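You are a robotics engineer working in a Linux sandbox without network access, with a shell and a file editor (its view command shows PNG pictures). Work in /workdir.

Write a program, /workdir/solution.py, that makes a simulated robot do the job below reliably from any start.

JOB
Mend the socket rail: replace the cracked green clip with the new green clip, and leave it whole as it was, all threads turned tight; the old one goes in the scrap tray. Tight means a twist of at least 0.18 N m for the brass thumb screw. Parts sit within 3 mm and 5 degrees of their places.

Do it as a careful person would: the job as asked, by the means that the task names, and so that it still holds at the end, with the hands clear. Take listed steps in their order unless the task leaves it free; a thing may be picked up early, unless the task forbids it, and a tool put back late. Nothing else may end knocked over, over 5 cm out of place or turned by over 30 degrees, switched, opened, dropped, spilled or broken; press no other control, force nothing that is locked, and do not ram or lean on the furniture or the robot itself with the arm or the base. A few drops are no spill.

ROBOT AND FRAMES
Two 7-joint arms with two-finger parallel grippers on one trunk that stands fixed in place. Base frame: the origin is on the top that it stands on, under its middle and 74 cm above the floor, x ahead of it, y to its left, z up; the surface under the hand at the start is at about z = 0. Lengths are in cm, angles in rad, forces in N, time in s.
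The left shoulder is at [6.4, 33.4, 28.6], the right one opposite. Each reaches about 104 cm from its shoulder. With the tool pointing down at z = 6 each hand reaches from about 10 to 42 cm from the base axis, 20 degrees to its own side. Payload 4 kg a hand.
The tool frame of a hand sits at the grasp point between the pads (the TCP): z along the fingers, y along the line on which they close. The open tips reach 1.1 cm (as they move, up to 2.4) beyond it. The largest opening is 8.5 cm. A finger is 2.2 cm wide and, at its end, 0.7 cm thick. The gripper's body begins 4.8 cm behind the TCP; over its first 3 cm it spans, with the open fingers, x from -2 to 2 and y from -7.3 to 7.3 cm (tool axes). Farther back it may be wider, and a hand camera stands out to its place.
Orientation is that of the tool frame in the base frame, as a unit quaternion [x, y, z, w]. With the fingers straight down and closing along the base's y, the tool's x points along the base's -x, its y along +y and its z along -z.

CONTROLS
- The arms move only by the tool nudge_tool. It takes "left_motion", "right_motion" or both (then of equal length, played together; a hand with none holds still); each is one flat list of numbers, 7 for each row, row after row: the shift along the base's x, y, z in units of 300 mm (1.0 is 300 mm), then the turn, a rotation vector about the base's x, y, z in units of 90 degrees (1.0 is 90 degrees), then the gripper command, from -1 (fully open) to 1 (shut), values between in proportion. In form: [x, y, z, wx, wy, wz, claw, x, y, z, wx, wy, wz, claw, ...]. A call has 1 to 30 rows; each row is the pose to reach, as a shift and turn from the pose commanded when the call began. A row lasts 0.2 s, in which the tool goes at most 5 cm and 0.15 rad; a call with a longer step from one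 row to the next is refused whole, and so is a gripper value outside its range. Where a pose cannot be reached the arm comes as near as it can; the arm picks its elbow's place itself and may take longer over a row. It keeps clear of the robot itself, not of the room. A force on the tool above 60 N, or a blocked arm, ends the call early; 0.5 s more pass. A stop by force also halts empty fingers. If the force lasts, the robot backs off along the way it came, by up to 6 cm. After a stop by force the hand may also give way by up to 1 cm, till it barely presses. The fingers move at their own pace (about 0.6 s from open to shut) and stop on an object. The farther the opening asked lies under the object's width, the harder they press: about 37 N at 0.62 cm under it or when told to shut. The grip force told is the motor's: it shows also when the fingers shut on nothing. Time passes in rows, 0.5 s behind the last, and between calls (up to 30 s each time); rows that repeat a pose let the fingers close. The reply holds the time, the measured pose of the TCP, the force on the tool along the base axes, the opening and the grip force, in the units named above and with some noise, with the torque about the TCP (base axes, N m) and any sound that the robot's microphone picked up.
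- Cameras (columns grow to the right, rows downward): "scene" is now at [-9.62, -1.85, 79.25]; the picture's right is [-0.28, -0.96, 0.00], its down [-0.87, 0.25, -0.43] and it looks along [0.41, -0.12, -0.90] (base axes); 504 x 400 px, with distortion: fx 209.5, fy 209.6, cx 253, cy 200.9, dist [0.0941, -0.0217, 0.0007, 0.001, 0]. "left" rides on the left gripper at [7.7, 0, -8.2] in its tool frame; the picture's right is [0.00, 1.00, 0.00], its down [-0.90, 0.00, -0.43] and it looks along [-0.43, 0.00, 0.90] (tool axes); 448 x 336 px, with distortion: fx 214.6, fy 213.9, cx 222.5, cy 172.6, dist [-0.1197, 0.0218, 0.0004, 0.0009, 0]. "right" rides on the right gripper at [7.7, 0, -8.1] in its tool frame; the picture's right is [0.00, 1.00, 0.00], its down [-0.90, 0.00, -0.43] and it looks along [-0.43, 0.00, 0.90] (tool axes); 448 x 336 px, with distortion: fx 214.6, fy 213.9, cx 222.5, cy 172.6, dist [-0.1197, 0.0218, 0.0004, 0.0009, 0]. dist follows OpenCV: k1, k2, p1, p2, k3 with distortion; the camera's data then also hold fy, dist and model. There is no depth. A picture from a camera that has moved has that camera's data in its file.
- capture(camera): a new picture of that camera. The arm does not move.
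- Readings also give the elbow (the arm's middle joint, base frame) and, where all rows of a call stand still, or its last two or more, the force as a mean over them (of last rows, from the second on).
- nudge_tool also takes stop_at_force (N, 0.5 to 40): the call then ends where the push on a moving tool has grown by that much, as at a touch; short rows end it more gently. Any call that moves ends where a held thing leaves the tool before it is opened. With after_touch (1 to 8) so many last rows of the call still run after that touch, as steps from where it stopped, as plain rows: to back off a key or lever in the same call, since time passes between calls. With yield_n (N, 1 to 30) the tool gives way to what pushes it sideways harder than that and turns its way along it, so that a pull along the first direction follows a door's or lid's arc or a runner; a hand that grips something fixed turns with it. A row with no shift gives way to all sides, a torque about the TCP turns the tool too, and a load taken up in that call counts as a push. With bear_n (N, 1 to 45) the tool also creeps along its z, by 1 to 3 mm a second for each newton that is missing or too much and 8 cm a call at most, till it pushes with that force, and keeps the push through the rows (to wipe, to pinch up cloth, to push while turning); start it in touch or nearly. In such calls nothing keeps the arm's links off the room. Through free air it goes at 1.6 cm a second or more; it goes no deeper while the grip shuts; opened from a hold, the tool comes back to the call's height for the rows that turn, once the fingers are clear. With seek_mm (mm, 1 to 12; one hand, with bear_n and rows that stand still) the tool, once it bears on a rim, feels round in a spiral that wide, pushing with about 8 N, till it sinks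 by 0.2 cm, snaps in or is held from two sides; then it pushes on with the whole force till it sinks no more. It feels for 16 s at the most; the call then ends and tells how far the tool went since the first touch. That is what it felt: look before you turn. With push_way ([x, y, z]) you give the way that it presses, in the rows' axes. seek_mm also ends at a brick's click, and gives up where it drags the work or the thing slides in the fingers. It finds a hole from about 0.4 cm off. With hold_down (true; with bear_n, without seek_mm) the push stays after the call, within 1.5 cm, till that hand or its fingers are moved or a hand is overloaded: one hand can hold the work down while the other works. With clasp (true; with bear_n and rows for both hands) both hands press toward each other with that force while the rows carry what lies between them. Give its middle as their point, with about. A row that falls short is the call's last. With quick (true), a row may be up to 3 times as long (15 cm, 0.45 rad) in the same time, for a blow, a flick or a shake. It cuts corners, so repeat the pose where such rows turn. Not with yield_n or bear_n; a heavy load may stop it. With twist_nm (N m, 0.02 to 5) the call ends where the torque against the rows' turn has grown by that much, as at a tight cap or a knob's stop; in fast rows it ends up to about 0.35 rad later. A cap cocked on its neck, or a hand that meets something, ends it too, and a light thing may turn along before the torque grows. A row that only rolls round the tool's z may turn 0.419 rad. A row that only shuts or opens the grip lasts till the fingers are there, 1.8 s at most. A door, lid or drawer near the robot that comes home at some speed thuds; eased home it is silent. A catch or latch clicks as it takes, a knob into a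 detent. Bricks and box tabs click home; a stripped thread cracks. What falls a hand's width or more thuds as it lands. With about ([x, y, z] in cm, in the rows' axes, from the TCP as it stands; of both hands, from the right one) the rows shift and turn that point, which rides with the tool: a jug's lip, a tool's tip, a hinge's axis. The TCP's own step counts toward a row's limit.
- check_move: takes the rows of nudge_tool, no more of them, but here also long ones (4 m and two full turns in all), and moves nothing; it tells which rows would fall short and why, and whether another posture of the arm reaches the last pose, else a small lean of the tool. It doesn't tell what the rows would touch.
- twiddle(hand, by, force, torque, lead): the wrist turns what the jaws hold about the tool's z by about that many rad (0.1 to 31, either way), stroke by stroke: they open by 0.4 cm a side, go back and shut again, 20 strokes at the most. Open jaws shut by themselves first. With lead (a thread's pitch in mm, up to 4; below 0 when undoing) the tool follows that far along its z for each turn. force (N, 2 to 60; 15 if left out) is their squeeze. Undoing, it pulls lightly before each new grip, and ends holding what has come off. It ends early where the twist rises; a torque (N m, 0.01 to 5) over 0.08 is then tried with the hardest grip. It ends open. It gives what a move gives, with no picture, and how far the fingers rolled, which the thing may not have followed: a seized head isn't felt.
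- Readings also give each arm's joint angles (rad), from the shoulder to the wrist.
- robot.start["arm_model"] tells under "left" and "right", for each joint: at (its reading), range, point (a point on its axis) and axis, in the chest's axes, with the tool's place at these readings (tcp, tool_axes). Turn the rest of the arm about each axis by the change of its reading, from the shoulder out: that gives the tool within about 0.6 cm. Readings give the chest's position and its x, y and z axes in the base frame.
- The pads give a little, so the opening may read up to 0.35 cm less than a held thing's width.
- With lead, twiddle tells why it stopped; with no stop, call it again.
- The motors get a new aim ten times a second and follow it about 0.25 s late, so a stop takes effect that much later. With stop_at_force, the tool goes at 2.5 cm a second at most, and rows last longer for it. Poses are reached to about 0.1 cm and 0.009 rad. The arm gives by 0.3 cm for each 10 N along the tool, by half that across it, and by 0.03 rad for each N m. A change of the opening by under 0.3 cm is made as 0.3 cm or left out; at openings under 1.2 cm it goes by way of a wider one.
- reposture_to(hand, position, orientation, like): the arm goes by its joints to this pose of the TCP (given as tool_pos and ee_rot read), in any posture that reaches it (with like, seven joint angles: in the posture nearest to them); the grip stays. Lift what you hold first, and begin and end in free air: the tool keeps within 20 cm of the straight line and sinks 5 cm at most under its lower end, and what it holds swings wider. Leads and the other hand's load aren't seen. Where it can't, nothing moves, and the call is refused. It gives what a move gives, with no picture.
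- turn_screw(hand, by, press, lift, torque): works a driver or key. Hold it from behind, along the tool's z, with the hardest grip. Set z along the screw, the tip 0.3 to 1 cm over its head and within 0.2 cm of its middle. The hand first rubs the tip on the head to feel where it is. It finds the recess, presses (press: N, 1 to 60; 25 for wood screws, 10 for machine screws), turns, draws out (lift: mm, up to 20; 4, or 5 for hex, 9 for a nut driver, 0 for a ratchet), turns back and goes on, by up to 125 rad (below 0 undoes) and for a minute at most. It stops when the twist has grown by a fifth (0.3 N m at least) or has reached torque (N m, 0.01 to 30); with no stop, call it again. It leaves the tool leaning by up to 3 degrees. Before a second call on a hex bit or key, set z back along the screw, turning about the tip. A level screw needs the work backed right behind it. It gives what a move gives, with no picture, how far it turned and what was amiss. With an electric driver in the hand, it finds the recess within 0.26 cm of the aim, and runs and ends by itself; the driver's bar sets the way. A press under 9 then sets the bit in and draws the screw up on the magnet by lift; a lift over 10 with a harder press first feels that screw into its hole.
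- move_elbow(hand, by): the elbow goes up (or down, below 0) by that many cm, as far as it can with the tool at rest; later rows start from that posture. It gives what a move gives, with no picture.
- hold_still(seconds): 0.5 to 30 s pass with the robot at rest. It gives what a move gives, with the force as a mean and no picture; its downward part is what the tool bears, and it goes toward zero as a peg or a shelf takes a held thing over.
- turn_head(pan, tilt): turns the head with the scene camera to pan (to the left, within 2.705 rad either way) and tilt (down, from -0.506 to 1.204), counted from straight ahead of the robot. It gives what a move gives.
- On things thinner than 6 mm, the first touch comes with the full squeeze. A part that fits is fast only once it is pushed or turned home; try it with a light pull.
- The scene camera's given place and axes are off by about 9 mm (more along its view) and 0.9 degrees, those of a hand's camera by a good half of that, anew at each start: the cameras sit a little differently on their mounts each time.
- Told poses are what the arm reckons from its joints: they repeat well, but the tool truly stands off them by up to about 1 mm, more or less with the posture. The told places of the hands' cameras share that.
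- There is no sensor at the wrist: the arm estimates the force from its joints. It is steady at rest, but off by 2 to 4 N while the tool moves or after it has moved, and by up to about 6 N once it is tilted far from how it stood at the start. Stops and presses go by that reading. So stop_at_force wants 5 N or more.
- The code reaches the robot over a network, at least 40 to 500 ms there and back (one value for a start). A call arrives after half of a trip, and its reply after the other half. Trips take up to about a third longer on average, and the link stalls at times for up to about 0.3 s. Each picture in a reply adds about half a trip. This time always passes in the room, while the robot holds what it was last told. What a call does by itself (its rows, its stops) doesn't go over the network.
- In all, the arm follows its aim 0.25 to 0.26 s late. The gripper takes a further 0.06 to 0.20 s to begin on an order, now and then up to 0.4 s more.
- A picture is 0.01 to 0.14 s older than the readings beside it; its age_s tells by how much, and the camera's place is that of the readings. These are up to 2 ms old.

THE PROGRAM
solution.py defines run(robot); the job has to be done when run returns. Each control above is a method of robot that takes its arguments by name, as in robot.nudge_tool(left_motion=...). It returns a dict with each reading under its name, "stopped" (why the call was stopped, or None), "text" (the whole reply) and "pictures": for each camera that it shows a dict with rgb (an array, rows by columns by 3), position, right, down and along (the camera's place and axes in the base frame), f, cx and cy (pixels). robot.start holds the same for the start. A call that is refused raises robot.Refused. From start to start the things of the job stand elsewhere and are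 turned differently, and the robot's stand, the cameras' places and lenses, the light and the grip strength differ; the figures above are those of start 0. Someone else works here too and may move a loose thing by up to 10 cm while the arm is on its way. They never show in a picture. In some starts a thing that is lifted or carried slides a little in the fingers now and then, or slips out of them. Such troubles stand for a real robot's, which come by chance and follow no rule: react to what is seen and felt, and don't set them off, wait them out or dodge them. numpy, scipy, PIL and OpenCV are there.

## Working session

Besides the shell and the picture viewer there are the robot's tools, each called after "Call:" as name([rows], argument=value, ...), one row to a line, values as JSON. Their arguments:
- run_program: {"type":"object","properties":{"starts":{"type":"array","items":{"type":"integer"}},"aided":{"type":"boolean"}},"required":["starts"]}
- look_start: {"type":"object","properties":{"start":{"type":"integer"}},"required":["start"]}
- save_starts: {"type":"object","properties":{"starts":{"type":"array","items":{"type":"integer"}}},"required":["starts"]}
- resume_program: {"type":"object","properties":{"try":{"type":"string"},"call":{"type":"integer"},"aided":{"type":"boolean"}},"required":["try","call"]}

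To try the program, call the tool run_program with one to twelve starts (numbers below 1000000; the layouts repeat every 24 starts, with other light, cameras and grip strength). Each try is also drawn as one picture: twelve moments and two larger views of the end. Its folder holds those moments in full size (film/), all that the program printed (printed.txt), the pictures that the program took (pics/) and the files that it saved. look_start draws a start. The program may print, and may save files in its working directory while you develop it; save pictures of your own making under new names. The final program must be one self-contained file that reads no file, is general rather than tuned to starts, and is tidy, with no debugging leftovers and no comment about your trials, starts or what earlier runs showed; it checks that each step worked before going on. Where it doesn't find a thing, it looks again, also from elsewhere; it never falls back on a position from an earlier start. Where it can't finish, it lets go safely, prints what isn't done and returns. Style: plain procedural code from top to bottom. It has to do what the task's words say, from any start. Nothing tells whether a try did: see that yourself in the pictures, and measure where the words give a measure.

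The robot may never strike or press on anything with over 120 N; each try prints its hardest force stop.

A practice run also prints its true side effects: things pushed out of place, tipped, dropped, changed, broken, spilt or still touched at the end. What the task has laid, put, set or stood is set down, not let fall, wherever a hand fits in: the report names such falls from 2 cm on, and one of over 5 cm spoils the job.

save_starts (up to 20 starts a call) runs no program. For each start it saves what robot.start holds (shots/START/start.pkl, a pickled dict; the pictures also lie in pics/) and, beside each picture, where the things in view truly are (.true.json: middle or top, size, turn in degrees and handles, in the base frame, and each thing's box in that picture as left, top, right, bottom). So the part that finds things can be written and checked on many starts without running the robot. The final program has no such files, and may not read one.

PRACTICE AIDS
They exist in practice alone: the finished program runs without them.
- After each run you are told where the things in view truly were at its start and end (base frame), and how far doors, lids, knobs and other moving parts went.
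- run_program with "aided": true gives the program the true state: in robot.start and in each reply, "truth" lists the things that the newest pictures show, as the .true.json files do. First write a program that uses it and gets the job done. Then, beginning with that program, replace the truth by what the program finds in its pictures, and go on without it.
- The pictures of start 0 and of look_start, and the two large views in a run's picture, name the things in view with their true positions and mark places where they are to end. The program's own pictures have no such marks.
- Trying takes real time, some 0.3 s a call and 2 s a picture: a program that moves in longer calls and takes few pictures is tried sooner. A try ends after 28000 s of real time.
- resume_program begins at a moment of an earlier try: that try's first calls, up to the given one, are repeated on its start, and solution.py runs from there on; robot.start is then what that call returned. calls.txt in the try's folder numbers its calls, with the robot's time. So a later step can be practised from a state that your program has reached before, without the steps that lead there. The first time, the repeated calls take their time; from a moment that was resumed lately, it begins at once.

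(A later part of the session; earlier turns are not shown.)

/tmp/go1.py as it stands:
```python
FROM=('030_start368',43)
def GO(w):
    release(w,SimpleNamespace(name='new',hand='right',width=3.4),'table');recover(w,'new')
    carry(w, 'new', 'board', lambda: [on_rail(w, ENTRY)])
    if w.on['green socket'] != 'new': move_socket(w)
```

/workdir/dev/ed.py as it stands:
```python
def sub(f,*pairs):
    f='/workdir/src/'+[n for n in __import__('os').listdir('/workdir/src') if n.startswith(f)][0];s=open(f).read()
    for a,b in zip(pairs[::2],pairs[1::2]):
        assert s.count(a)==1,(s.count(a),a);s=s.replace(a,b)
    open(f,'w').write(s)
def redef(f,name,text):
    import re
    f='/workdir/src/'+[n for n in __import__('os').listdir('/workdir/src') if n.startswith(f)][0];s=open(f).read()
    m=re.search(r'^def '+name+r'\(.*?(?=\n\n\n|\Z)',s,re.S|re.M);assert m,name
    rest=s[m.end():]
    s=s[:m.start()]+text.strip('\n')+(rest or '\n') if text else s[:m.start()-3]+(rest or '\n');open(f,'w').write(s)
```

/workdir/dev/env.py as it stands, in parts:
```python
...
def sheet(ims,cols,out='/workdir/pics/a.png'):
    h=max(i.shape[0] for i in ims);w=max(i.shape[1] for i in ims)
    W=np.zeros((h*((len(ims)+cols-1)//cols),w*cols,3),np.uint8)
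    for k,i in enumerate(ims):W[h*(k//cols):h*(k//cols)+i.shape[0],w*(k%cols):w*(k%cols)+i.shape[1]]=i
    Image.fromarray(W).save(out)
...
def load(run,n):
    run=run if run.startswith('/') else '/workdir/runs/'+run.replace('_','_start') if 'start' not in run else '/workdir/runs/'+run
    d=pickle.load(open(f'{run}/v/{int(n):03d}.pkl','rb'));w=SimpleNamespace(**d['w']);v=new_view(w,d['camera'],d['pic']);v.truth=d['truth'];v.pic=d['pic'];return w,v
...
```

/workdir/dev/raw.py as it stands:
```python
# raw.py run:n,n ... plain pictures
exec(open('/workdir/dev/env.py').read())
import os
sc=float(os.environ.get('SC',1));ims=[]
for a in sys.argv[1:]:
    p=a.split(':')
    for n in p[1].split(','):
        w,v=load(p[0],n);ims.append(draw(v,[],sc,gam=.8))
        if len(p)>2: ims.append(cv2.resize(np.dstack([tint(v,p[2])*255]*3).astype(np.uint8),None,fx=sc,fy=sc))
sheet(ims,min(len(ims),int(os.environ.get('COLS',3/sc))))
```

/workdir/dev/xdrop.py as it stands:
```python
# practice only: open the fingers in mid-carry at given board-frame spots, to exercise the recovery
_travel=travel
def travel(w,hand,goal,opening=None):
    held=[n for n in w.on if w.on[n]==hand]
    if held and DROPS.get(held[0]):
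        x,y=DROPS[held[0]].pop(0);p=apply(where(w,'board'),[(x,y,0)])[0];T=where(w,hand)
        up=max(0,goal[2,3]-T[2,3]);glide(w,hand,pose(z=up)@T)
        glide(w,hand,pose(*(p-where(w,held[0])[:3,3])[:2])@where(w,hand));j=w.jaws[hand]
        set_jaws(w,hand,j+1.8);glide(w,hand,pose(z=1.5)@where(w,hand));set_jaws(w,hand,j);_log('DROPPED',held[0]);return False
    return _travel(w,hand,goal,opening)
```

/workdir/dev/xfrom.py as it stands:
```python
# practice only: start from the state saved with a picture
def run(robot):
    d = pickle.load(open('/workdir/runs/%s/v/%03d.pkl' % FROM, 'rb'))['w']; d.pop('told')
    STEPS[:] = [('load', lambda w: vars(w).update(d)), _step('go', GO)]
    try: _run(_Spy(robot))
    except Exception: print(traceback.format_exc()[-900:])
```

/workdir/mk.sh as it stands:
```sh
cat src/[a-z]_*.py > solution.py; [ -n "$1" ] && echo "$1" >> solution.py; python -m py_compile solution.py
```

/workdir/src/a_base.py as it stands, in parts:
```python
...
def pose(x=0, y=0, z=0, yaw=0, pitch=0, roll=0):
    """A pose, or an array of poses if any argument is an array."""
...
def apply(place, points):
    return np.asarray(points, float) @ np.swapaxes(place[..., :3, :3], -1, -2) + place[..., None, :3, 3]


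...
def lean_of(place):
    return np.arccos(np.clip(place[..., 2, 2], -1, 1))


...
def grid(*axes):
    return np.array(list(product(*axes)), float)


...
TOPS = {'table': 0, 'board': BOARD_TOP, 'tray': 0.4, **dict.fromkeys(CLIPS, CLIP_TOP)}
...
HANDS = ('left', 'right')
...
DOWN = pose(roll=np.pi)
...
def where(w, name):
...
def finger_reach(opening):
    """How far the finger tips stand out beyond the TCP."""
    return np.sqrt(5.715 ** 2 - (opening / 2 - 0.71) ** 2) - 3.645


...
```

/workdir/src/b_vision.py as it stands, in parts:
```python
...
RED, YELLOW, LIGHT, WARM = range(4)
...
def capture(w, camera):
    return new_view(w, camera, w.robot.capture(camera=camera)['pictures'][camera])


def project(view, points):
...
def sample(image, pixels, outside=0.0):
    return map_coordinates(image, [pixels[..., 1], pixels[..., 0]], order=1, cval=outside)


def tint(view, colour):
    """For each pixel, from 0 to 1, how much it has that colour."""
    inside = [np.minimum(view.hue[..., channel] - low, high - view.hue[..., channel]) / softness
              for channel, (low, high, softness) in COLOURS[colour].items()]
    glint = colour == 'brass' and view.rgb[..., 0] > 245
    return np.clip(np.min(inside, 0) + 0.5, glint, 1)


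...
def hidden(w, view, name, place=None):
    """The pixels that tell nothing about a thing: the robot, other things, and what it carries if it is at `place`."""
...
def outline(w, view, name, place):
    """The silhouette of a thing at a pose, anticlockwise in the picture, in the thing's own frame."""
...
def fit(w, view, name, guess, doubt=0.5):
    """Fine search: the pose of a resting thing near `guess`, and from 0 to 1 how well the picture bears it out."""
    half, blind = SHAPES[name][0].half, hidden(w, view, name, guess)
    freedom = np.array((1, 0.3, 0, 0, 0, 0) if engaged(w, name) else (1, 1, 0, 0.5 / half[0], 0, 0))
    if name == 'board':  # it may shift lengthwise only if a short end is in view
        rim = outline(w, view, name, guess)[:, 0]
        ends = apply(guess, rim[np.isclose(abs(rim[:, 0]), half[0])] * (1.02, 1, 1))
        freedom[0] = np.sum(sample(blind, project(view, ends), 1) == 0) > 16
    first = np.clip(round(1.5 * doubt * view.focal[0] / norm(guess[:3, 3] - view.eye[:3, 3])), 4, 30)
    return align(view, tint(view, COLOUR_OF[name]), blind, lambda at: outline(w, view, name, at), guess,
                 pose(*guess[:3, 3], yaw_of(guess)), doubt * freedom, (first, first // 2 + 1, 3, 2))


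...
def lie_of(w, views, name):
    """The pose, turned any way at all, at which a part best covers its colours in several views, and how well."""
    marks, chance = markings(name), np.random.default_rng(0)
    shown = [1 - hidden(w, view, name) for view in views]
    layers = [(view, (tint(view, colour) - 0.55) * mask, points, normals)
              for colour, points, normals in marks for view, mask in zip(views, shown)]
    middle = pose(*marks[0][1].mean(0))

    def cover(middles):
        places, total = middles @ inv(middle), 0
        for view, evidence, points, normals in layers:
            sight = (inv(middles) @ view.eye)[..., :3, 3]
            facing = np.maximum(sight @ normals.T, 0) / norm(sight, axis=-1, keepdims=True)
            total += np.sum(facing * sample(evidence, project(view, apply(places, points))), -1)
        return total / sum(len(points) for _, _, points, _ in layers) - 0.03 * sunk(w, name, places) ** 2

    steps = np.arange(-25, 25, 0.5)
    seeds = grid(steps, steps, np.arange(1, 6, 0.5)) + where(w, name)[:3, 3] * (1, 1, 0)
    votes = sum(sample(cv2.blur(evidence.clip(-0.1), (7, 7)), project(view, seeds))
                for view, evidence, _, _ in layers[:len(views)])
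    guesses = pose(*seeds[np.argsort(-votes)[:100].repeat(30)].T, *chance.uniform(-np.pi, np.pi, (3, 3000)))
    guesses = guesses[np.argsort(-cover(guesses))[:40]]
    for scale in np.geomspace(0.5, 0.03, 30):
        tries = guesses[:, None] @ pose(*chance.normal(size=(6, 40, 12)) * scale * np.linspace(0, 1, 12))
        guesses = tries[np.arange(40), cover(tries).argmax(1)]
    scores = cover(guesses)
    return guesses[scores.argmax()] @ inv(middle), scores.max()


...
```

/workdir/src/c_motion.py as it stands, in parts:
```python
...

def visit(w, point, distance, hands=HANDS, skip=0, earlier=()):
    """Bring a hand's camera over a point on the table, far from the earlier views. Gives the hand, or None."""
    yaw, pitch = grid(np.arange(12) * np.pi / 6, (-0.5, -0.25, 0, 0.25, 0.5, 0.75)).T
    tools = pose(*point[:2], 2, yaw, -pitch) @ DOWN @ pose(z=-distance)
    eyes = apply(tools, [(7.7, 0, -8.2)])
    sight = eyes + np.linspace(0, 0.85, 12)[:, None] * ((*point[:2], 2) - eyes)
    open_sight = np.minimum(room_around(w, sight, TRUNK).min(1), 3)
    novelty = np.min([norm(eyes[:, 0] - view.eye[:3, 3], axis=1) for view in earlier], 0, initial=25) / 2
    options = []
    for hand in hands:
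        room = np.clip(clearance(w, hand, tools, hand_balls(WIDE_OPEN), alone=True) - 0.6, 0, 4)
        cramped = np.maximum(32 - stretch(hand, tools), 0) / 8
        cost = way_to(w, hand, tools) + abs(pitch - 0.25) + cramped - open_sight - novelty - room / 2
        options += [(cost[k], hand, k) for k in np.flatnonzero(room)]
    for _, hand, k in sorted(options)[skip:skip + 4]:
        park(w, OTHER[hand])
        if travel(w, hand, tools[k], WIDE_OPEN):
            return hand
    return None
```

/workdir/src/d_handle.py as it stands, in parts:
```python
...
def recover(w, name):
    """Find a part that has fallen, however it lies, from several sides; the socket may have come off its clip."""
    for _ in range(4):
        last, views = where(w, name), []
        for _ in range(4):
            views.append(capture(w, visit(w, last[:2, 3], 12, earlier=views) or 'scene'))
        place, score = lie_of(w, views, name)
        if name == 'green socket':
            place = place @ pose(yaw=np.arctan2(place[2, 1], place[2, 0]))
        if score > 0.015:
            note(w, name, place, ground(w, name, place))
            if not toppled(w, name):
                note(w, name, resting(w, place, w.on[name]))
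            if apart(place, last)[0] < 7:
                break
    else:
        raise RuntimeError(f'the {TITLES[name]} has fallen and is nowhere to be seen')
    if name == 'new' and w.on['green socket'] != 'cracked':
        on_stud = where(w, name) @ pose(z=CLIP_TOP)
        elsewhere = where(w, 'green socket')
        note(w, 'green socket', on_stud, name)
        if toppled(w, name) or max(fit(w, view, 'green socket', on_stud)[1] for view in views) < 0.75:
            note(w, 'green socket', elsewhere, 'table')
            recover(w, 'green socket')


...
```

View /workdir/pics/a.png

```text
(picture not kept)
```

```bash
cd /workdir; grep -n 'votes' src/b_vision.py; cat dev/reg.py; cat > /tmp/t.py <<'EOF'
exec(open('/workdir/dev/env.py').read())
ims=[]
for n in (49,50,51,52):
    w,v=load('033_368',n);c=project(v,np.array([15.5,15.6,2.]));M=np.array([[4,0,120-4*c[0]],[0,4,120-4*c[1]]])
    for im in (v.rgb,np.dstack([tint(v,'shade')*255,tint(v,'green')*255,hidden(w,v,'green socket')*200])):
        ims.append(cv2.warpAffine(im.astype(np.uint8),M,(240,240),flags=cv2.INTER_NEAREST))
    x,y=c.round().astype(int);print(v.hue[y-8:y+9,x-8:x+9,RED].min(),v.hue[y-20:y+21,x-20:x+21,LIGHT].min())
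sheet(ims[::2]+ims[1::2],4)
EOF
python /tmp/t.py
```

```text
264:    votes = sum(sample(cv2.blur(evidence.clip(-0.1), (7, 7)), project(view, seeds))
266:    guesses = pose(*seeds[np.argsort(-votes)[:100].repeat(30)].T, *chance.uniform(-np.pi, np.pi, (3, 3000)))
# reg.py runprefix maxshift : replay look() on logged views, with the belief displaced
exec(open('/workdir/dev/env.py').read())
import re,collections
TN={'board': 'socket rail board', 'cracked': 'cracked green clip', 'new': 'green clip', 'stop': 'end stop', 'screw': 'brass thumb screw','orange':'orange clip','blue':'blue clip'}
rng=np.random.default_rng(1);sh=float(sys.argv[2]);st=collections.defaultdict(list)
for run in sorted(sum([glob.glob('/workdir/runs/'+p+'*') for p in sys.argv[1].split(',')],[])):
    for l in open(run+'/log.txt'):
        m=re.search(r'see v(\d+) ([lr]) (cracked|new|stop|orange|blue|screw) ',l)
        if not m: continue
        w,v=load(run,m[1]);name=m[3]
        if name not in w.on or TN[name] not in v.truth or w.on[name] in HANDS: continue
        if sh and (engaged(w,name) or name=='screw'): continue
        if sh:
            a=rng.uniform(0,7);d=rng.uniform(0,sh);P=pose(d*np.cos(a),d*np.sin(a))@where(w,name)@pose(yaw=rng.normal()*.2)
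            if not vacant(w,name,P): continue
            note(w,name,P)
        capture=lambda w,h:v
        ok=look(w,v.camera,name);t=v.truth[TN[name]];P=where(w,name)
        e=norm(P[:2,3]-t['centre'][:2]);dy=(np.degrees(yaw_of(P))-t['yaw']+90)%180-90
        st[name].append((ok,e))
        if not ok or e>.5 or (abs(dy)>6 and name!='screw'): print(run[-12:],m[1],name,ok,round(e,2),round(dy,1),'shift',sh and round(d,1))
for n,x in st.items():
    x=np.array(x);print(n,len(x),'seen',x[:,0].mean().round(2),'err pct',np.percentile(x[x[:,0]>0,1],[50,90,99,100]).round(2))
-0.043994427 -1.257184
-0.3359189 -2.855291
-0.48422146 -3.292469
-0.40901303 -3.009434
```

View /workdir/pics/a.png

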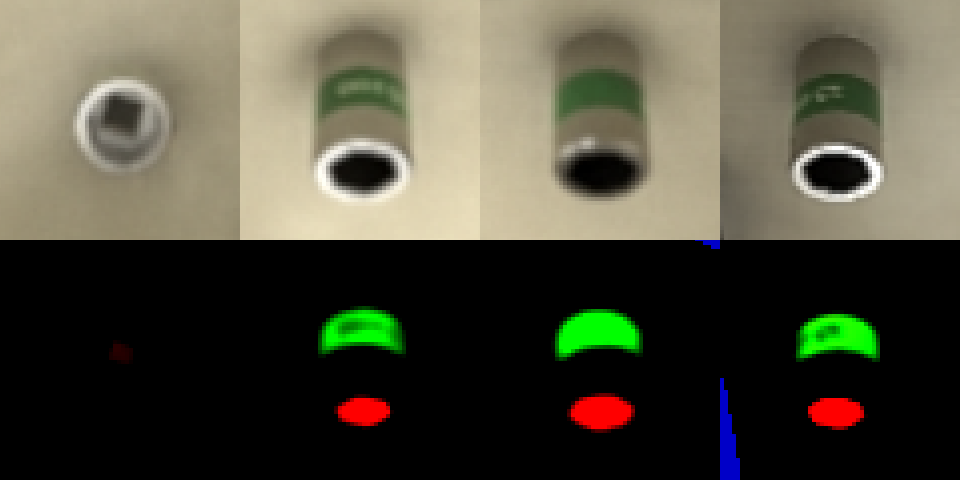

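```bash
cd /workdir; cat > /tmp/e.py <<'EOF'
exec(open('/workdir/dev/ed.py').read())
sub('b','cv2.blur(evidence.clip(-0.1), (7, 7))','cv2.blur(evidence.clip(0), (17, 17)).clip(0) ** 0.5')
sub('b','''    if name == 'board':  # it may shift lengthwise only if a short end is in view
        rim = outline(w, view, name, guess)[:, 0]
        ends = apply(guess, rim[np.isclose(abs(rim[:, 0]), half[0])] * (1.02, 1, 1))
        freedom[0] = np.sum(sample(blind, project(view, ends), 1) == 0) > 16
''','''    if name == 'board':  # it may shift lengthwise only if a short end is in view, and not at a grazing angle
        rim = outline(w, view, name, guess)[:, 0]
        ends = apply(guess, rim[np.isclose(abs(rim[:, 0]), half[0])] * (1.02, 1, 1))
        sight = view.eye[:3, 3] - ends
        ends = ends[sight[:, 2] > 0.5 * abs(sight @ guess[:3, 0])]
        freedom[0] = np.sum(sample(blind, project(view, ends), 1) == 0) > 16
''')
EOF
cp src/b_vision.py /tmp/b_before.py; python /tmp/e.py; python dev/lie.py 033_368 032_368 031_368 | cut -c1-130; cat dev/reg2.py dev/reg3.py
```

```text
033_368 4 new score 0.093 err [-0.02 -0.04  0.09] lean 138 true 140 axis [-0.67  0.   -0.74] moved 0.0 3s
033_368 8 green socket score 0.072 err [-0.12  0.04  0.12] lean 85 true 90 axis [-1.   -0.02  0.08] moved 0.0 1s
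033_368 15 new score 0.086 err [-0.04 -0.05  0.05] lean 88 true 90 axis [-0.03  1.    0.04] moved 0.0 3s
033_368 19 green socket score 0.077 err [-0.06  0.05  0.11] lean 87 true 90 axis [-1.    0.01  0.05] moved 0.0 1s
033_368 26 new score 0.080 err [ 0.01 -0.06  0.08] lean 3 true 0 axis [0.04 0.04 1.  ] moved 0.0 3s
033_368 30 green socket score 0.076 err [0.05 0.04 0.18] lean 93 true 90 axis [-1.    0.02 -0.06] moved 0.0 1s
033_368 41 green socket score 0.078 err [0.   0.02 0.12] lean 92 true 90 axis [-1.    0.05 -0.04] moved 0.0 1s
033_368 45 green socket score 0.074 err [-0.02  0.06  0.04] lean 91 true 90 axis [-1.    0.03 -0.02] moved 0.0 1s
033_368 52 green socket score 0.019 err [-0.02 -0.01  0.36] lean 175 true 0 axis [ 0.08 -0.04 -1.  ] moved 0.0 1s
033_368 56 green socket score 0.032 err [-0.03  0.01  0.03] lean 3 true 0 axis [0.   0.05 1.  ] moved 0.0 1s
033_368 60 green socket score 0.032 err [-0.02 -0.05  0.01] lean 7 true 0 axis [0.05 0.12 0.99] moved 0.0 1s
033_368 64 green socket score 0.031 err [-0.02 -0.   -0.01] lean 7 true 0 axis [0.05 0.11 0.99] moved 0.0 1s
032_368 4 new score 0.054 err [-0.12  0.05  0.18] lean 99 true 108 axis [-0.99  0.07 -0.15] moved 0.0 3s
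032_368 8 green socket score 0.064 err [-0.3   0.01  0.06] lean 84 true 96 axis [0.98 0.14 0.1 ] moved 0.0 1s
032_368 15 new score 0.106 err [ 0.   -0.07  0.08] lean 4 true 0 axis [-0.03 -0.05  1.  ] moved 0.0 3s
032_368 19 green socket score 0.080 err [-0.   -0.04  0.15] lean 95 true 90 axis [-0.99 -0.1  -0.08] moved 0.0 1s
032_368 26 new score 0.060 err [-0.04 -0.06  0.05] lean 91 true 90 axis [ 0.05  1.   -0.01] moved 0.0 3s
032_368 30 green socket score 0.076 err [-0.18 -0.11  0.09] lean 85 true 90 axis [-0.99 -0.1   0.09] moved 0.0 1s
031_368 6 new score 0.036 err [-0.14 -0.05  0.34] lean 9 true 0 axis [-0.12  0.09  0.99] moved 0.0 4s
# replay the survey's sightings
exec(open('/workdir/dev/env.py').read())
import re
TN={'new':'green clip','tray':'scrap tray','leaflet':None}
for run in sorted(sum([glob.glob('/workdir/runs/'+p+'*') for p in sys.argv[1].split(',')],[])):
    out=[]
    for l in open(run+'/log.txt'):
        if 'STEP undo' in l: break
        m=re.search(r'see v(\d+) ([lrs]) (leaflet|new|tray) (ok|MISS) .*?(?:at (\[.*?\]) y([-\d.]+))?( ERR.*)?$',l)
        if not m: continue
        w,v=load(run,m[1]);name=m[3]
        if 'board' not in w.on: find_board(w,v)
        if m[2]=='s' and m[1]=='1':
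            for n in ('leaflet','tray'):
                if n==name: break
                see(w,v,n,50 if n=='leaflet' else 70)
        ok=see(w,v,name,50 if name=='leaflet' else 70)
        if ok!=(m[4]=='ok'): out.append((m[1],name,'now',ok))
        elif ok:
            rel=inv(where(w,'board'))@where(w,name);d=norm(rel[:3,3]-json.loads(m[5]));dy=(np.degrees(yaw_of(rel))-float(m[6])+180)%360-180
            if d>.3 or abs(dy)>5: out.append((m[1],m[2],name,round(d,2),round(dy),m[7]))
    print(run[-12:],out)
# board regression over logged looks
exec(open('/workdir/dev/env.py').read())
import re
rng=np.random.default_rng(0);E=[]
for run in sorted(sum([glob.glob('/workdir/runs/'+p+'*') for p in sys.argv[1].split(',')],[])):
    go=False
    for l in open(run+'/log.txt'):
        go|='STEP undo' in l
        m=re.search(r'see v(\d+) ([lr]) board ',l)
        if not m or not go or ('368' in run and int(m[1])>43): continue
        w,v=load(run,m[1]);t=v.truth.get('socket rail board')
        if not t or not over(w,'board',where(w,v.camera),10): continue
        T=pose(*t['centre'][:2],0,np.radians(t['yaw']))
        if not near(where(w,'board'),T,.5,.03): continue
        note(w,'board',where(w,'board')@pose(*rng.normal(size=2)*.1))
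        capture=lambda w,h:v
        ok=look(w,v.camera,'board');e=six(inv(T)@where(w,'board'));E.append(abs(e[[0,1,5]]))
        if not ok or norm(e[:2])>.45: print(run[-12:],m[1],ok,e)
print(len(E),np.percentile(E,[50,90,99,100],axis=0).T.round(2))
```

```bash
cd /workdir; grep -n 'grazing\|17, 17' src/b_vision.py; sed -i 's/(tint(view, colour) - 0.55) \* mask/(tint(view, colour) - (0.25 if colour == '"'shade'"' else 0.5)) * mask/' src/b_vision.py; python dev/lie.py 033_368 032_368 031_368 | cut -c1-110; python dev/reg3.py 030,033
```

```text
211:    if name == 'board':  # it may shift lengthwise only if a short end is in view, and not at a grazing angle
266:    votes = sum(sample(cv2.blur(evidence.clip(0), (17, 17)).clip(0) ** 0.5, project(view, seeds))
033_368 4 new score 0.107 err [-0.01 -0.05  0.1 ] lean 138 true 140 axis [-0.67  0.   -0.75] moved 0.0 4s
033_368 8 green socket score 0.084 err [-0.12  0.04  0.1 ] lean 85 true 90 axis [-1.   -0.02  0.08] moved 0.0 
033_368 15 new score 0.099 err [-0.04 -0.05  0.05] lean 88 true 90 axis [-0.03  1.    0.03] moved 0.0 4s
033_368 19 green socket score 0.088 err [-0.41  0.05  0.07] lean 94 true 90 axis [ 1.    0.01 -0.06] moved 0.0
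033_368 26 new score 0.090 err [-0.01 -0.07  0.08] lean 2 true 0 axis [-0.    0.03  1.  ] moved 0.0 3s
033_368 30 green socket score 0.087 err [-0.01  0.05  0.12] lean 91 true 90 axis [-1.    0.02 -0.01] moved 0.0
033_368 41 green socket score 0.090 err [-0.01  0.01  0.12] lean 91 true 90 axis [-1.    0.06 -0.02] moved 0.0
033_368 45 green socket score 0.091 err [-0.04  0.06  0.  ] lean 89 true 90 axis [-1.    0.03  0.02] moved 0.0
033_368 52 green socket score 0.047 err [-0.09 -0.1  -0.03] lean 4 true 0 axis [-0.04  0.05  1.  ] moved 0.0 1
033_368 56 green socket score 0.086 err [-0.03 -0.04  0.03] lean 4 true 0 axis [0.01 0.06 1.  ] moved 0.0 1s
033_368 60 green socket score 0.087 err [-0.02  0.    0.04] lean 6 true 0 axis [0.05 0.09 0.99] moved 0.0 1s
033_368 64 green socket score 0.082 err [-0.02 -0.06  0.02] lean 7 true 0 axis [0.05 0.12 0.99] moved 0.0 1s
032_368 4 new score 0.066 err [-0.14  0.05  0.17] lean 97 true 108 axis [-0.99  0.05 -0.13] moved 0.0 3s
032_368 8 green socket score 0.073 err [-0.31  0.02  0.06] lean 84 true 96 axis [0.99 0.13 0.1 ] moved 0.0 1s
032_368 15 new score 0.120 err [-0.   -0.08  0.08] lean 3 true 0 axis [-0.03 -0.03  1.  ] moved 0.0 3s
032_368 19 green socket score 0.095 err [-0.46 -0.08  0.12] lean 94 true 90 axis [ 0.99  0.13 -0.08] moved 0.0
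032_368 26 new score 0.070 err [-0.04 -0.06  0.05] lean 91 true 90 axis [ 0.05  1.   -0.01] moved 0.0 3s
032_368 30 green socket score 0.089 err [-0.56 -0.17  0.15] lean 100 true 90 axis [ 0.98  0.11 -0.17] moved 0.
031_368 6 new score 0.049 err [-0.12 -0.05  0.36] lean 9 true 0 axis [-0.14  0.07  0.99] moved 0.0 3s
030_start363 32 True [ 0.51  0.23  0.    0.    0.   -0.15]
030_start373 21 True [0.48 0.02 0.   0.   0.   0.29]
030_start373 86 True [ 0.48 -0.02  0.    0.    0.    0.24]
030_start376 40 False [ 0.14 -0.15  0.    0.    0.    0.23]
030_start380 27 False [-0.13  0.03  0.    0.    0.   -0.51]
408 [[0.07 0.16 0.37 0.51]
 [0.06 0.17 0.25 0.39]
 [0.23 0.51 0.68 0.79]]
```

```bash
cd /workdir; cat > /tmp/e.py <<'EOF'
exec(open('/workdir/dev/ed.py').read())
sub('b',"(tint(view, colour) - (0.25 if colour == 'shade' else 0.5)) * mask","(tint(view, colour) - 0.55) * mask")
sub('c','''def visit(w, point, distance, hands=HANDS, skip=0, earlier=()):
    """Bring a hand's camera over a point on the table, far from the earlier views. Gives the hand, or None."""''',
'''def visit(w, point, distance, hands=HANDS, skip=0, shun=()):
    """Bring a hand's camera over a point on the table, far from the shunned viewpoints. Gives the hand, or None."""''',
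'''np.min([norm(eyes[:, 0] - view.eye[:3, 3], axis=1) for view in earlier], 0, initial=25) / 2''',
'''np.min([norm(eyes[:, 0] - viewpoint, axis=1) for viewpoint in shun], 0, initial=25) / 2''')
sub('d','''            views.append(capture(w, visit(w, last[:2, 3], 12, earlier=views) or 'scene'))
''','''            shun = [last[:3, 3] + (0, 0, 20)] + [view.eye[:3, 3] for view in views]
            views.append(capture(w, visit(w, last[:2, 3], 12, shun=shun) or 'scene'))
''')
EOF
python /tmp/e.py; python dev/lie.py 033_368:19,56 032_368:19,30 | cut -c1-110; awk 'length>120{print FILENAME": "FNR}' src/[a-e]*.py; bash mk.sh "$(cat dev/xfrom.py /tmp/go1.py)"
```

```text
033_368 19 green socket score 0.077 err [-0.06  0.05  0.11] lean 87 true 90 axis [-1.    0.01  0.05] moved 0.0
033_368 56 green socket score 0.032 err [-0.03  0.01  0.03] lean 3 true 0 axis [0.   0.05 1.  ] moved 0.0 1s
032_368 19 green socket score 0.080 err [-0.   -0.04  0.15] lean 95 true 90 axis [-0.99 -0.1  -0.08] moved 0.0
032_368 30 green socket score 0.076 err [-0.18 -0.11  0.09] lean 85 true 90 axis [-0.99 -0.1   0.09] moved 0.0
```

Call:
resume_program(try="030_start368", call=182, aided=true)

```text
start 368: the program ran to its end; ended at 1021 s after 244 calls; force stops 0; side effects: none; picture: runs/034_start368/film.png
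truly, at the start (base frame, cm): socket rail board middle [30.0, 39.8, 1.9], turned -90.0 degrees; red clip middle [30.2, 55.9, 3.6], turned -90.0 degrees; red-banded socket middle [30.2, 55.9, 5.6], turned -90.0 degrees; white clip middle [30.1, 52.1, 3.6], turned -90.0 degrees; white-banded socket middle [30.1, 52.1, 5.6], turned -90.0 degrees; yellow clip middle [30.1, 48.3, 3.6], turned -90.0 degrees; yellow-banded socket middle [30.1, 48.3, 5.6], turned -90.0 degrees; green clip middle [5.9, 43.8, 1.4], turned -110.0 degrees; green-banded socket middle [30.1, 44.4, 5.6], turned -90.0 degrees; orange clip middle [30.0, 40.6, 3.6], turned -90.0 degrees; orange-banded socket middle [30.0, 40.6, 5.6], turned -90.0 degrees; blue clip middle [30.0, 36.8, 3.6], turned -90.0 degrees; blue-banded socket middle [30.0, 36.8, 5.6], turned -90.0 degrees; end stop middle [30.0, 32.4, 3.0], turned -90.0 degrees; brass thumb screw middle [29.9, 31.3, 3.8], turned -90.0 degrees; cracked green clip middle [30.1, 44.4, 3.6], turned -90.0 degrees
truly, at the end (base frame, cm): socket rail board middle [30.0, 39.7, 1.9], turned -90.0 degrees; red clip middle [30.2, 55.8, 3.6], turned -90.0 degrees; red-banded socket middle [30.2, 55.8, 5.6], turned -91.0 degrees; white clip middle [30.1, 52.0, 3.6], turned -90.0 degrees; yellow clip middle [30.1, 48.2, 3.6], turned -90.0 degrees; yellow-banded socket middle [30.1, 48.2, 5.6], turned -90.0 degrees; green clip middle [30.0, 29.9, 3.6], turned 90.0 degrees; green-banded socket middle [8.8, 39.2, 1.1], turned 14.0 degrees; orange clip middle [30.0, 25.5, 3.6], turned -91.0 degrees; orange-banded socket middle [30.0, 25.5, 5.6], turned -90.0 degrees; blue clip middle [29.9, 21.5, 3.6], turned -90.0 degrees; blue-banded socket middle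 [29.9, 21.5, 5.6], turned -90.0 degrees; end stop middle [21.2, 21.8, 0.8], turned -91.0 degrees; brass thumb screw middle [21.2, 20.7, 2.2], turned 115.0 degrees; cracked green clip middle [14.9, -13.2, 1.8], turned 31.0 degrees; scrap tray top [15.5, -13.0, 0.4], turned -90.0 degrees
Stopped because the green socket cannot be brought to its place. Not done: go
```

```bash
cd /workdir; grep -v '   #' runs/034_start368/log.txt | grep -v 'inhand\|NOTHELD' | cut -c1-170 | head -70; grep 'STOP\|!!' runs/034_start368/log.txt | cut -c1-200; N=$(ls runs/034_start368/v | tail -1 | sed 's/.pkl//;s/^0*//'); python dev/raw.py 034_368:$((N-2)),$((N-1)),$N
```

```text
 523.8 STEP go call 0
 527.5 RECOVER new
 536.4 NOROUTE right
 567.6 LIE v4 new score 0.089 [23.24, 34.05, 1.34] lean 139 yaw -88 TRUE ([23.2, 34.1, 1.2], 140, -86.0)
 567.6 RECOVER green socket
 595.4 LIE v8 green socket score 0.069 [19.58, 33.27, 1.24] lean 87 yaw 86 TRUE ([19.6, 33.3, 1.1], 90, -92.0)
 595.4 CARRY new
 616.6   see v9 r board ok [1.0] at [30.03, 39.79, 0.0] y-90.5 ERR [0.03, 0.09] dz 0.00 dyaw -0.5 tilt 0
 621.6 approach new ('right', 90, 42)
 637.9 off [0.153, 0.002]
 641.4 RECOVER new
 654.0 NOROUTE right
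 680.3 LIE v15 new score 0.085 [21.29, 41.27, 1.77] lean 89 yaw -179 TRUE ([21.3, 41.3, 1.7], 90, 180.0)
 680.3 RECOVER green socket
 705.9 LIE v19 green socket score 0.068 [19.51, 33.32, 1.24] lean 83 yaw 81 TRUE ([19.6, 33.3, 1.1], 90, -92.0)
 720.5   see v20 l board ok [1.0] at [30.24, 39.78, 0.0] y-90.7 ERR [0.24, 0.08] dz 0.00 dyaw -0.7 tilt 0
 725.7 approach new ('left', -90, 43)
 748.5 SHORT [0.419, 0.008]
 752.0 RECOVER new
 782.4 LIE v26 new score 0.108 [41.54, 39.65, 1.51] lean 3 yaw -136 TRUE ([41.5, 39.7, 1.4], 0, 43.0)
 782.4 RECOVER green socket
 804.8 LIE v30 green socket score 0.076 [19.54, 33.34, 1.24] lean 85 yaw 79 TRUE ([19.6, 33.3, 1.1], 90, -92.0)
 810.8   see v31 l board ok [0.68] at [30.06, 39.78, 0.0] y-91.6 ERR [0.06, 0.08] dz 0.00 dyaw -1.6 tilt 0
 810.8   see v31 l new ok [1.0] at [-0.25, 11.35, 0.0] y-45.3 ERR [0.02, -0.08] dz 0.00 dyaw 0.2 tilt 0
 816.0 approach new ('left', 180, 0)
 824.9   see v34 l board ok [0.95] at [30.08, 39.69, 0.0] y-90.5 ERR [0.08, -0.01] dz 0.00 dyaw -0.5 tilt 0
 828.7 SHORT [0.29, 0.007]
 832.4   see v35 l board ok [1.0] at [30.06, 39.62, 0.0] y-90.4 ERR [0.06, -0.08] dz 0.00 dyaw -0.4 tilt 0
 832.4   see v35 l new ok [0.92] at [9.78, 0.07, 2.2] y0.3 ERR [0.06, -0.05] dz 0.00 dyaw -0.2 tilt 0
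 832.4 CARRY green socket
 843.8 NOROUTE right
 853.5   see v36 r board ok [1.0] at [30.03, 39.77, 0.0] y-90.5 ERR [0.03, 0.07] dz 0.00 dyaw -0.5 tilt 0
 858.4 approach green socket ('right', 0, 76)
 874.8 off [0.194, 0.008]
 876.6 off [0.187, 0.01]
 878.5 RECOVER green socket
 895.3 NOROUTE right
 923.6 LIE v42 green socket score 0.072 [20.7, 39.81, 1.27] lean 98 yaw 1 TRUE ([20.7, 40.0, 1.1], 90, 180.0)
 936.7   see v43 l board ok [1.0] at [30.24, 39.77, 0.0] y-90.6 ERR [0.24, 0.07] dz 0.00 dyaw -0.6 tilt 0
 941.7 approach green socket ('left', 180, 61)
 949.2 SHORT [1.058, 0.235]
 953.1 RECOVER green socket
 974.7 LIE v48 green socket score 0.081 [22.07, 37.04, 1.29] lean 95 yaw -10 TRUE ([22.1, 37.1, 1.1], 90, -3.0)
 984.2   see v49 l board ok [1.0] at [30.1, 39.77, 0.0] y-90.4 ERR [0.1, 0.07] dz 0.00 dyaw -0.4 tilt 0
 989.4 approach green socket ('left', -180, 61)
 997.1 SHORT [0.087, 0.008]
1000.6 RECOVER green socket
1020.6 LIE v54 green socket score 0.055 [8.85, 39.04, 1.26] lean 95 yaw 10 TRUE ([8.8, 39.2, 1.1], 90, 14.0)
1020.6 approach green socket None
 744.9    #105 move_ l travel/raise_elbow [40.82, 40.5, 3.01] f [-0.6, -0.3, -3.7] w 3.81 30.2 sw31 q7 3.05  !! ['left hand out of reach, approached as far as the arm can: row 1']
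 748.5    #108 nudge l set_down/lower [40.88, 40.49, 2.41] f [-0.5, 1.1, -2.8] w 3.81 30.1 sw37 q7 2.96 STOP stopped in row 6 (left hand): the force on the tool changed by as much as was asked; the co
 828.7    #152 nudge l set_down/lower [30.03, 29.95, 5.02] f [-1.2, 0.3, -0.1] w 3.4 36.8 sw-6 q7 -1.10 STOP stopped in row 5 (left hand): the force on the tool changed by as much as was asked; the co
 949.2    #205 nudge l bring_over/travel [18.29, 36.47, 5.65] f [-2.0, -1.4, 1.3] w 1.11 0.1 sw-8 q7 -0.18 STOP stopped in row 7 (left hand): the held thing left the tool; the commanded pose is now th
 997.1    #230 nudge l bring_over/travel [16.88, 39.15, 5.81] f [-1.0, 0.2, -0.1] w 1.35 0.1 sw-23 q7 -0.93 STOP stopped in row 9 (left hand): the held thing left the tool; the commanded pose is now t
```

View /workdir/pics/a.png

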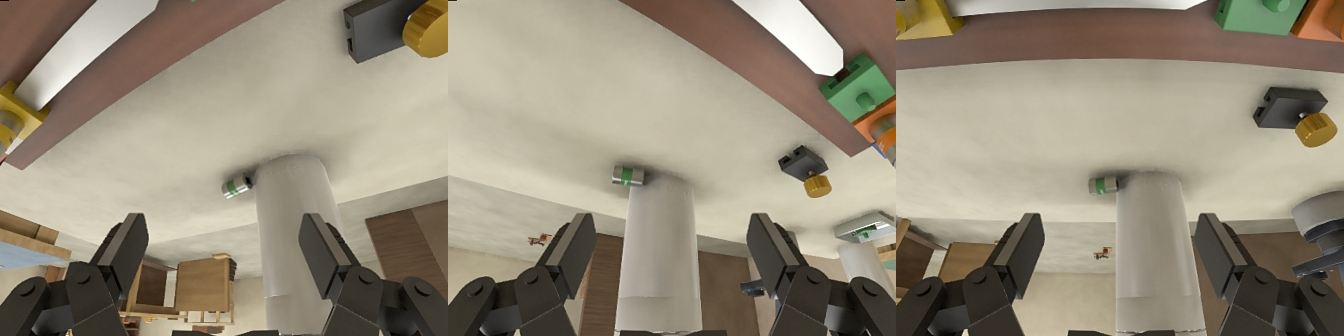

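```bash
cd /workdir; cat > /tmp/e.py <<'EOF'
exec(open('/workdir/dev/ed.py').read())
redef('d','lying_grasps','''
def lying_grasps(w, name, half):
    """Ways to hold a toppled part from any side that is up, with the tips past its middle; a socket also endwise."""
    place = where(w, name)
    axes, depth = ((0, 1, 2), 1.0) if name == 'green socket' else ((0, 1), 0.3)
    axis, side, pitch = grid(axes, (0, np.pi), np.arange(42) * 0.15).T
    across = pose(0, 0, half[2], yaw=(axis == 0) * np.pi / 2, roll=(axis == 2) * np.pi / 2)
    tools, widths = place @ across @ pose(yaw=side, pitch=pitch) @ pose(z=depth), 2 * half[axis.astype(int)]
    tilt, skew = lean_of(tools @ DOWN), abs(tools[:, 2, 1])
    tools[:, 2, 3] = np.maximum(tools[:, 2, 3], TOPS[w.on[name]] + 0.3 + 1.1 * np.sin(tilt))
    tools = inv(place) @ tools @ pose(z=-finger_reach(widths))
    usable = (tilt < 1.1) & (skew < 0.45)
    return tools[usable], widths[usable], (tilt + 4 * skew)[usable]
''')
EOF
python /tmp/e.py; awk 'length>120{print FILENAME": "FNR}' src/[a-e]*.py; bash mk.sh "$(cat dev/xfrom.py /tmp/go1.py)"
```

```text
(no output)
```

Call:
resume_program(try="030_start368", call=182, aided=true)

```text
start 368: the program ran to its end; ended at 1134 s after 293 calls; force stops 0; side effects: none; picture: runs/035_start368/film.png
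truly, at the start (base frame, cm): socket rail board middle [30.0, 39.8, 1.9], turned -90.0 degrees; red clip middle [30.2, 55.9, 3.6], turned -90.0 degrees; red-banded socket middle [30.2, 55.9, 5.6], turned -90.0 degrees; white clip middle [30.1, 52.1, 3.6], turned -90.0 degrees; white-banded socket middle [30.1, 52.1, 5.6], turned -90.0 degrees; yellow clip middle [30.1, 48.3, 3.6], turned -90.0 degrees; yellow-banded socket middle [30.1, 48.3, 5.6], turned -90.0 degrees; green clip middle [5.9, 43.8, 1.4], turned -110.0 degrees; green-banded socket middle [30.1, 44.4, 5.6], turned -90.0 degrees; orange clip middle [30.0, 40.6, 3.6], turned -90.0 degrees; orange-banded socket middle [30.0, 40.6, 5.6], turned -90.0 degrees; blue clip middle [30.0, 36.8, 3.6], turned -90.0 degrees; blue-banded socket middle [30.0, 36.8, 5.6], turned -90.0 degrees; end stop middle [30.0, 32.4, 3.0], turned -90.0 degrees; brass thumb screw middle [29.9, 31.3, 3.8], turned -90.0 degrees; cracked green clip middle [30.1, 44.4, 3.6], turned -90.0 degrees
truly, at the end (base frame, cm): socket rail board middle [30.0, 39.7, 1.9], turned -90.0 degrees; red clip middle [30.2, 55.8, 3.6], turned -90.0 degrees; red-banded socket middle [30.2, 55.8, 5.6], turned -91.0 degrees; white clip middle [30.1, 52.0, 3.6], turned -90.0 degrees; white-banded socket middle [30.1, 52.0, 5.6], turned -91.0 degrees; yellow clip middle [30.1, 48.2, 3.6], turned -90.0 degrees; yellow-banded socket middle [30.1, 48.2, 5.6], turned -90.0 degrees; green clip middle [29.9, 30.0, 3.6], turned -90.0 degrees; green-banded socket middle [29.8, 30.0, 5.6], turned -94.0 degrees; orange clip middle [30.0, 25.5, 3.6], turned -91.0 degrees; orange-banded socket middle [30.0, 25.5, 5.6], turned -90.0 degrees; blue clip middle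 [29.9, 21.5, 3.6], turned -90.0 degrees; blue-banded socket middle [29.9, 21.5, 5.6], turned -90.0 degrees; end stop middle [21.2, 21.8, 0.8], turned -91.0 degrees; brass thumb screw middle [21.2, 20.7, 2.2], turned 115.0 degrees; cracked green clip middle [14.9, -13.2, 1.8], turned 31.0 degrees
The socket rail is mended.
```

```bash
cd /workdir; grep -v '   #' runs/035_start368/log.txt | grep -v 'inhand\|NOTHELD\|board ok\|off \[\|NOROUTE' | cut -c1-150 | head -70; grep 'STOP\|!!' runs/035_start368/log.txt | cut -c1-200
```

```text
 523.8 STEP go call 0
 527.5 RECOVER new
 568.1 LIE v4 new score 0.090 [23.24, 34.06, 1.35] lean 139 yaw -88 TRUE ([23.2, 34.1, 1.2], 140, -86.0)
 568.1 RECOVER green socket
 595.4 LIE v8 green socket score 0.069 [19.57, 33.33, 1.23] lean 87 yaw 88 TRUE ([19.6, 33.3, 1.1], 90, -92.0)
 595.4 CARRY new
 621.7 approach new ('right', 90, 42)
 641.8 RECOVER new
 680.4 LIE v15 new score 0.084 [21.33, 41.3, 1.73] lean 89 yaw -180 TRUE ([21.4, 41.4, 1.7], 90, 179.0)
 680.4 RECOVER green socket
 705.9 LIE v19 green socket score 0.063 [19.53, 33.32, 1.24] lean 84 yaw 82 TRUE ([19.6, 33.3, 1.1], 90, -92.0)
 719.4 approach new ('left', -90, 43)
 743.1 SHORT [0.439, 0.003]
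 746.9 RECOVER new
 809.2 LIE v26 new score 0.105 [38.64, 45.53, 1.41] lean 1 yaw -178 TRUE ([38.6, 45.4, 1.4], 0, -179.0)
 809.2 RECOVER green socket
 831.2 LIE v30 green socket score 0.076 [19.62, 33.3, 1.21] lean 89 yaw -93 TRUE ([19.6, 33.3, 1.1], 90, -92.0)
 837.2   see v31 l new ok [0.98] at [-5.76, 8.64, 0.0] y-88.3 ERR [0.05, 0.01] dz 0.00 dyaw 0.2 tilt 0
 842.2 approach new ('left', 180, 0)
 863.2   see v35 l new ok [0.87] at [9.77, 0.0, 2.2] y0.2 ERR [0.11, -0.14] dz 0.00 dyaw -0.2 tilt 0
 863.2 CARRY green socket
 887.1 approach green socket ('right', 0, 76)
 907.2 RECOVER green socket
 954.1 LIE v42 green socket score 0.063 [20.89, 40.16, 1.29] lean 98 yaw -0 TRUE ([20.9, 40.3, 1.1], 90, -177.0)
 975.1 approach green socket ('left', 180, 52)
 982.6 SHORT [1.251, 0.188]
 986.3 RECOVER green socket
1007.0 LIE v48 green socket score 0.097 [17.92, 37.14, 1.31] lean 95 yaw -7 TRUE ([17.9, 37.2, 1.1], 90, 173.0)
1020.2 approach green socket ('left', -180, 52)
1049.6 RECOVER green socket
1097.6 LIE v55 green socket score 0.064 [12.71, 12.59, 1.83] lean 7 yaw -94 TRUE ([12.8, 12.6, 1.8], 0, -157.0)
1104.3   see v56 r green socket ok [1.0] at [27.24, -17.23, 0.0] y-62.8 ERR [-0.05, -0.04] dz 0.00 dyaw 3.6 tilt 0
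1109.2 approach green socket ('right', -135, 0)
1124.9   see v59 r new ok [0.9] at [9.76, 0.0, 2.2] y-0.0 ERR [-0.01, 0.02] dz 0.00 dyaw -0.4 tilt 0
1133.8   see v60 r new ok [0.69, 0.57, 0.59, 0.7, 0.69, 0.49, 0.54, 0.69, 0.69] at [9.89, 0.09, 2.2] y5.1 ERR [0.06, -0.1] dz 0.00 dyaw 4.7 tilt 0
 743.1    #103 nudge l set_down/lower [38.63, 44.56, 2.43] f [-1.5, 1.4, 2.5] w 3.81 29.8 sw-16 q7 -2.83 STOP stopped in row 6 (left hand): the force on the tool changed by as much as was asked; the c
 982.6    #215 nudge l bring_over/travel [16.6, 35.85, 5.82] f [-0.8, -1.2, -1.8] w 1.08 0.0 sw-10 q7 -0.25 STOP stopped in row 7 (left hand): the held thing left the tool; the commanded pose is now t
```

```bash
cd /workdir; grep 'STEP\|stop ok\|new ok' runs/024_start119/log.txt | cut -c1-110 | head -24; bash mk.sh "DROPS={'green socket':[(3,-6.5)],'cracked':[(5,4.3)],'stop':[(14,6.5),(14,4.0)]}
$(cat dev/xdrop.py)"
```

```text
   0.0 STEP find the things call 0
   2.1   see v1 s new ok [0.99, 0.98, 0.99, 0.98] at [-18.12, -30.45, 0.0] y34.3 ERR [-0.34, 0.3] dz 0.00 dyaw
  40.1   see v8 r new ok [0.98] at [-18.27, -30.14, 0.0] y34.5 ERR [0.08, 0.09] dz 0.00 dyaw 0.7 tilt 0
  48.5   see v9 r new ok [0.92] at [-18.32, -30.21, 0.0] y34.0 ERR [-0.0, 0.08] dz 0.00 dyaw 0.3 tilt 0
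  48.5 STEP undo the thumb screw call 29
 257.4   see v13 r stop ok [0.95] at [10.33, 0.02, 2.2] y2.6 ERR [0.12, 0.0] dz -0.00 dyaw -0.3 tilt 0
 257.4 STEP set the end stop aside call 52
 263.2   see v14 r stop ok [0.9] at [10.3, 0.04, 2.2] y2.7 ERR [0.04, -0.01] dz -0.00 dyaw -0.2 tilt 0
 280.9   see v17 r stop ok [0.94] at [18.02, 8.8, 0.0] y-0.0 ERR [0.04, 0.01] dz 0.00 dyaw -0.1 tilt 0
 280.9 STEP slide the clips off call 67
 341.8 STEP fetch the new clip call 100
 360.0   see v27 r new ok [0.92] at [-18.3, -30.09, 0.0] y34.0 ERR [-0.05, 0.1] dz 0.00 dyaw 0.5 tilt 0
 386.3   see v30 r new ok [0.93] at [8.67, 8.78, 0.0] y0.0 ERR [0.07, 0.08] dz 0.00 dyaw 0.0 tilt 0
 386.3 STEP move the socket to the new clip call 121
 402.1   see v34 r new ok [0.92] at [9.07, 8.83, 0.0] y0.4 ERR [0.07, 0.04] dz 0.00 dyaw 0.2 tilt 0
 408.5   see v35 r new ok [0.96] at [9.02, 8.89, 0.0] y0.1 ERR [0.03, -0.03] dz 0.00 dyaw 0.2 tilt 0
 408.5 STEP scrap the cracked clip call 136
 444.3 STEP slide the clips on call 155
 450.3   see v41 r new ok [1.0] at [8.96, 8.8, 0.0] y0.6 ERR [-0.05, -0.01] dz 0.00 dyaw 0.4 tilt 0
 467.5   see v45 r new ok [0.98] at [9.67, 0.07, 2.2] y0.2 ERR [-0.02, 0.09] dz 0.00 dyaw 0.3 tilt 0
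 469.3   see v46 r new ok [0.99] at [9.68, 0.07, 2.2] y0.2 ERR [-0.01, 0.1] dz 0.00 dyaw 0.3 tilt 0
 486.3   see v48 r new ok [0.99] at [-4.63, -0.02, 2.2] y-0.0 ERR [-0.04, 0.08] dz 0.00 dyaw 0.0 tilt 0
 527.7 STEP put the end stop back call 204
 530.8   see v55 r stop ok [0.95] at [18.09, 8.87, 0.0] y0.1 ERR [0.02, 0.01] dz 0.00 dyaw -0.0 tilt 0
```

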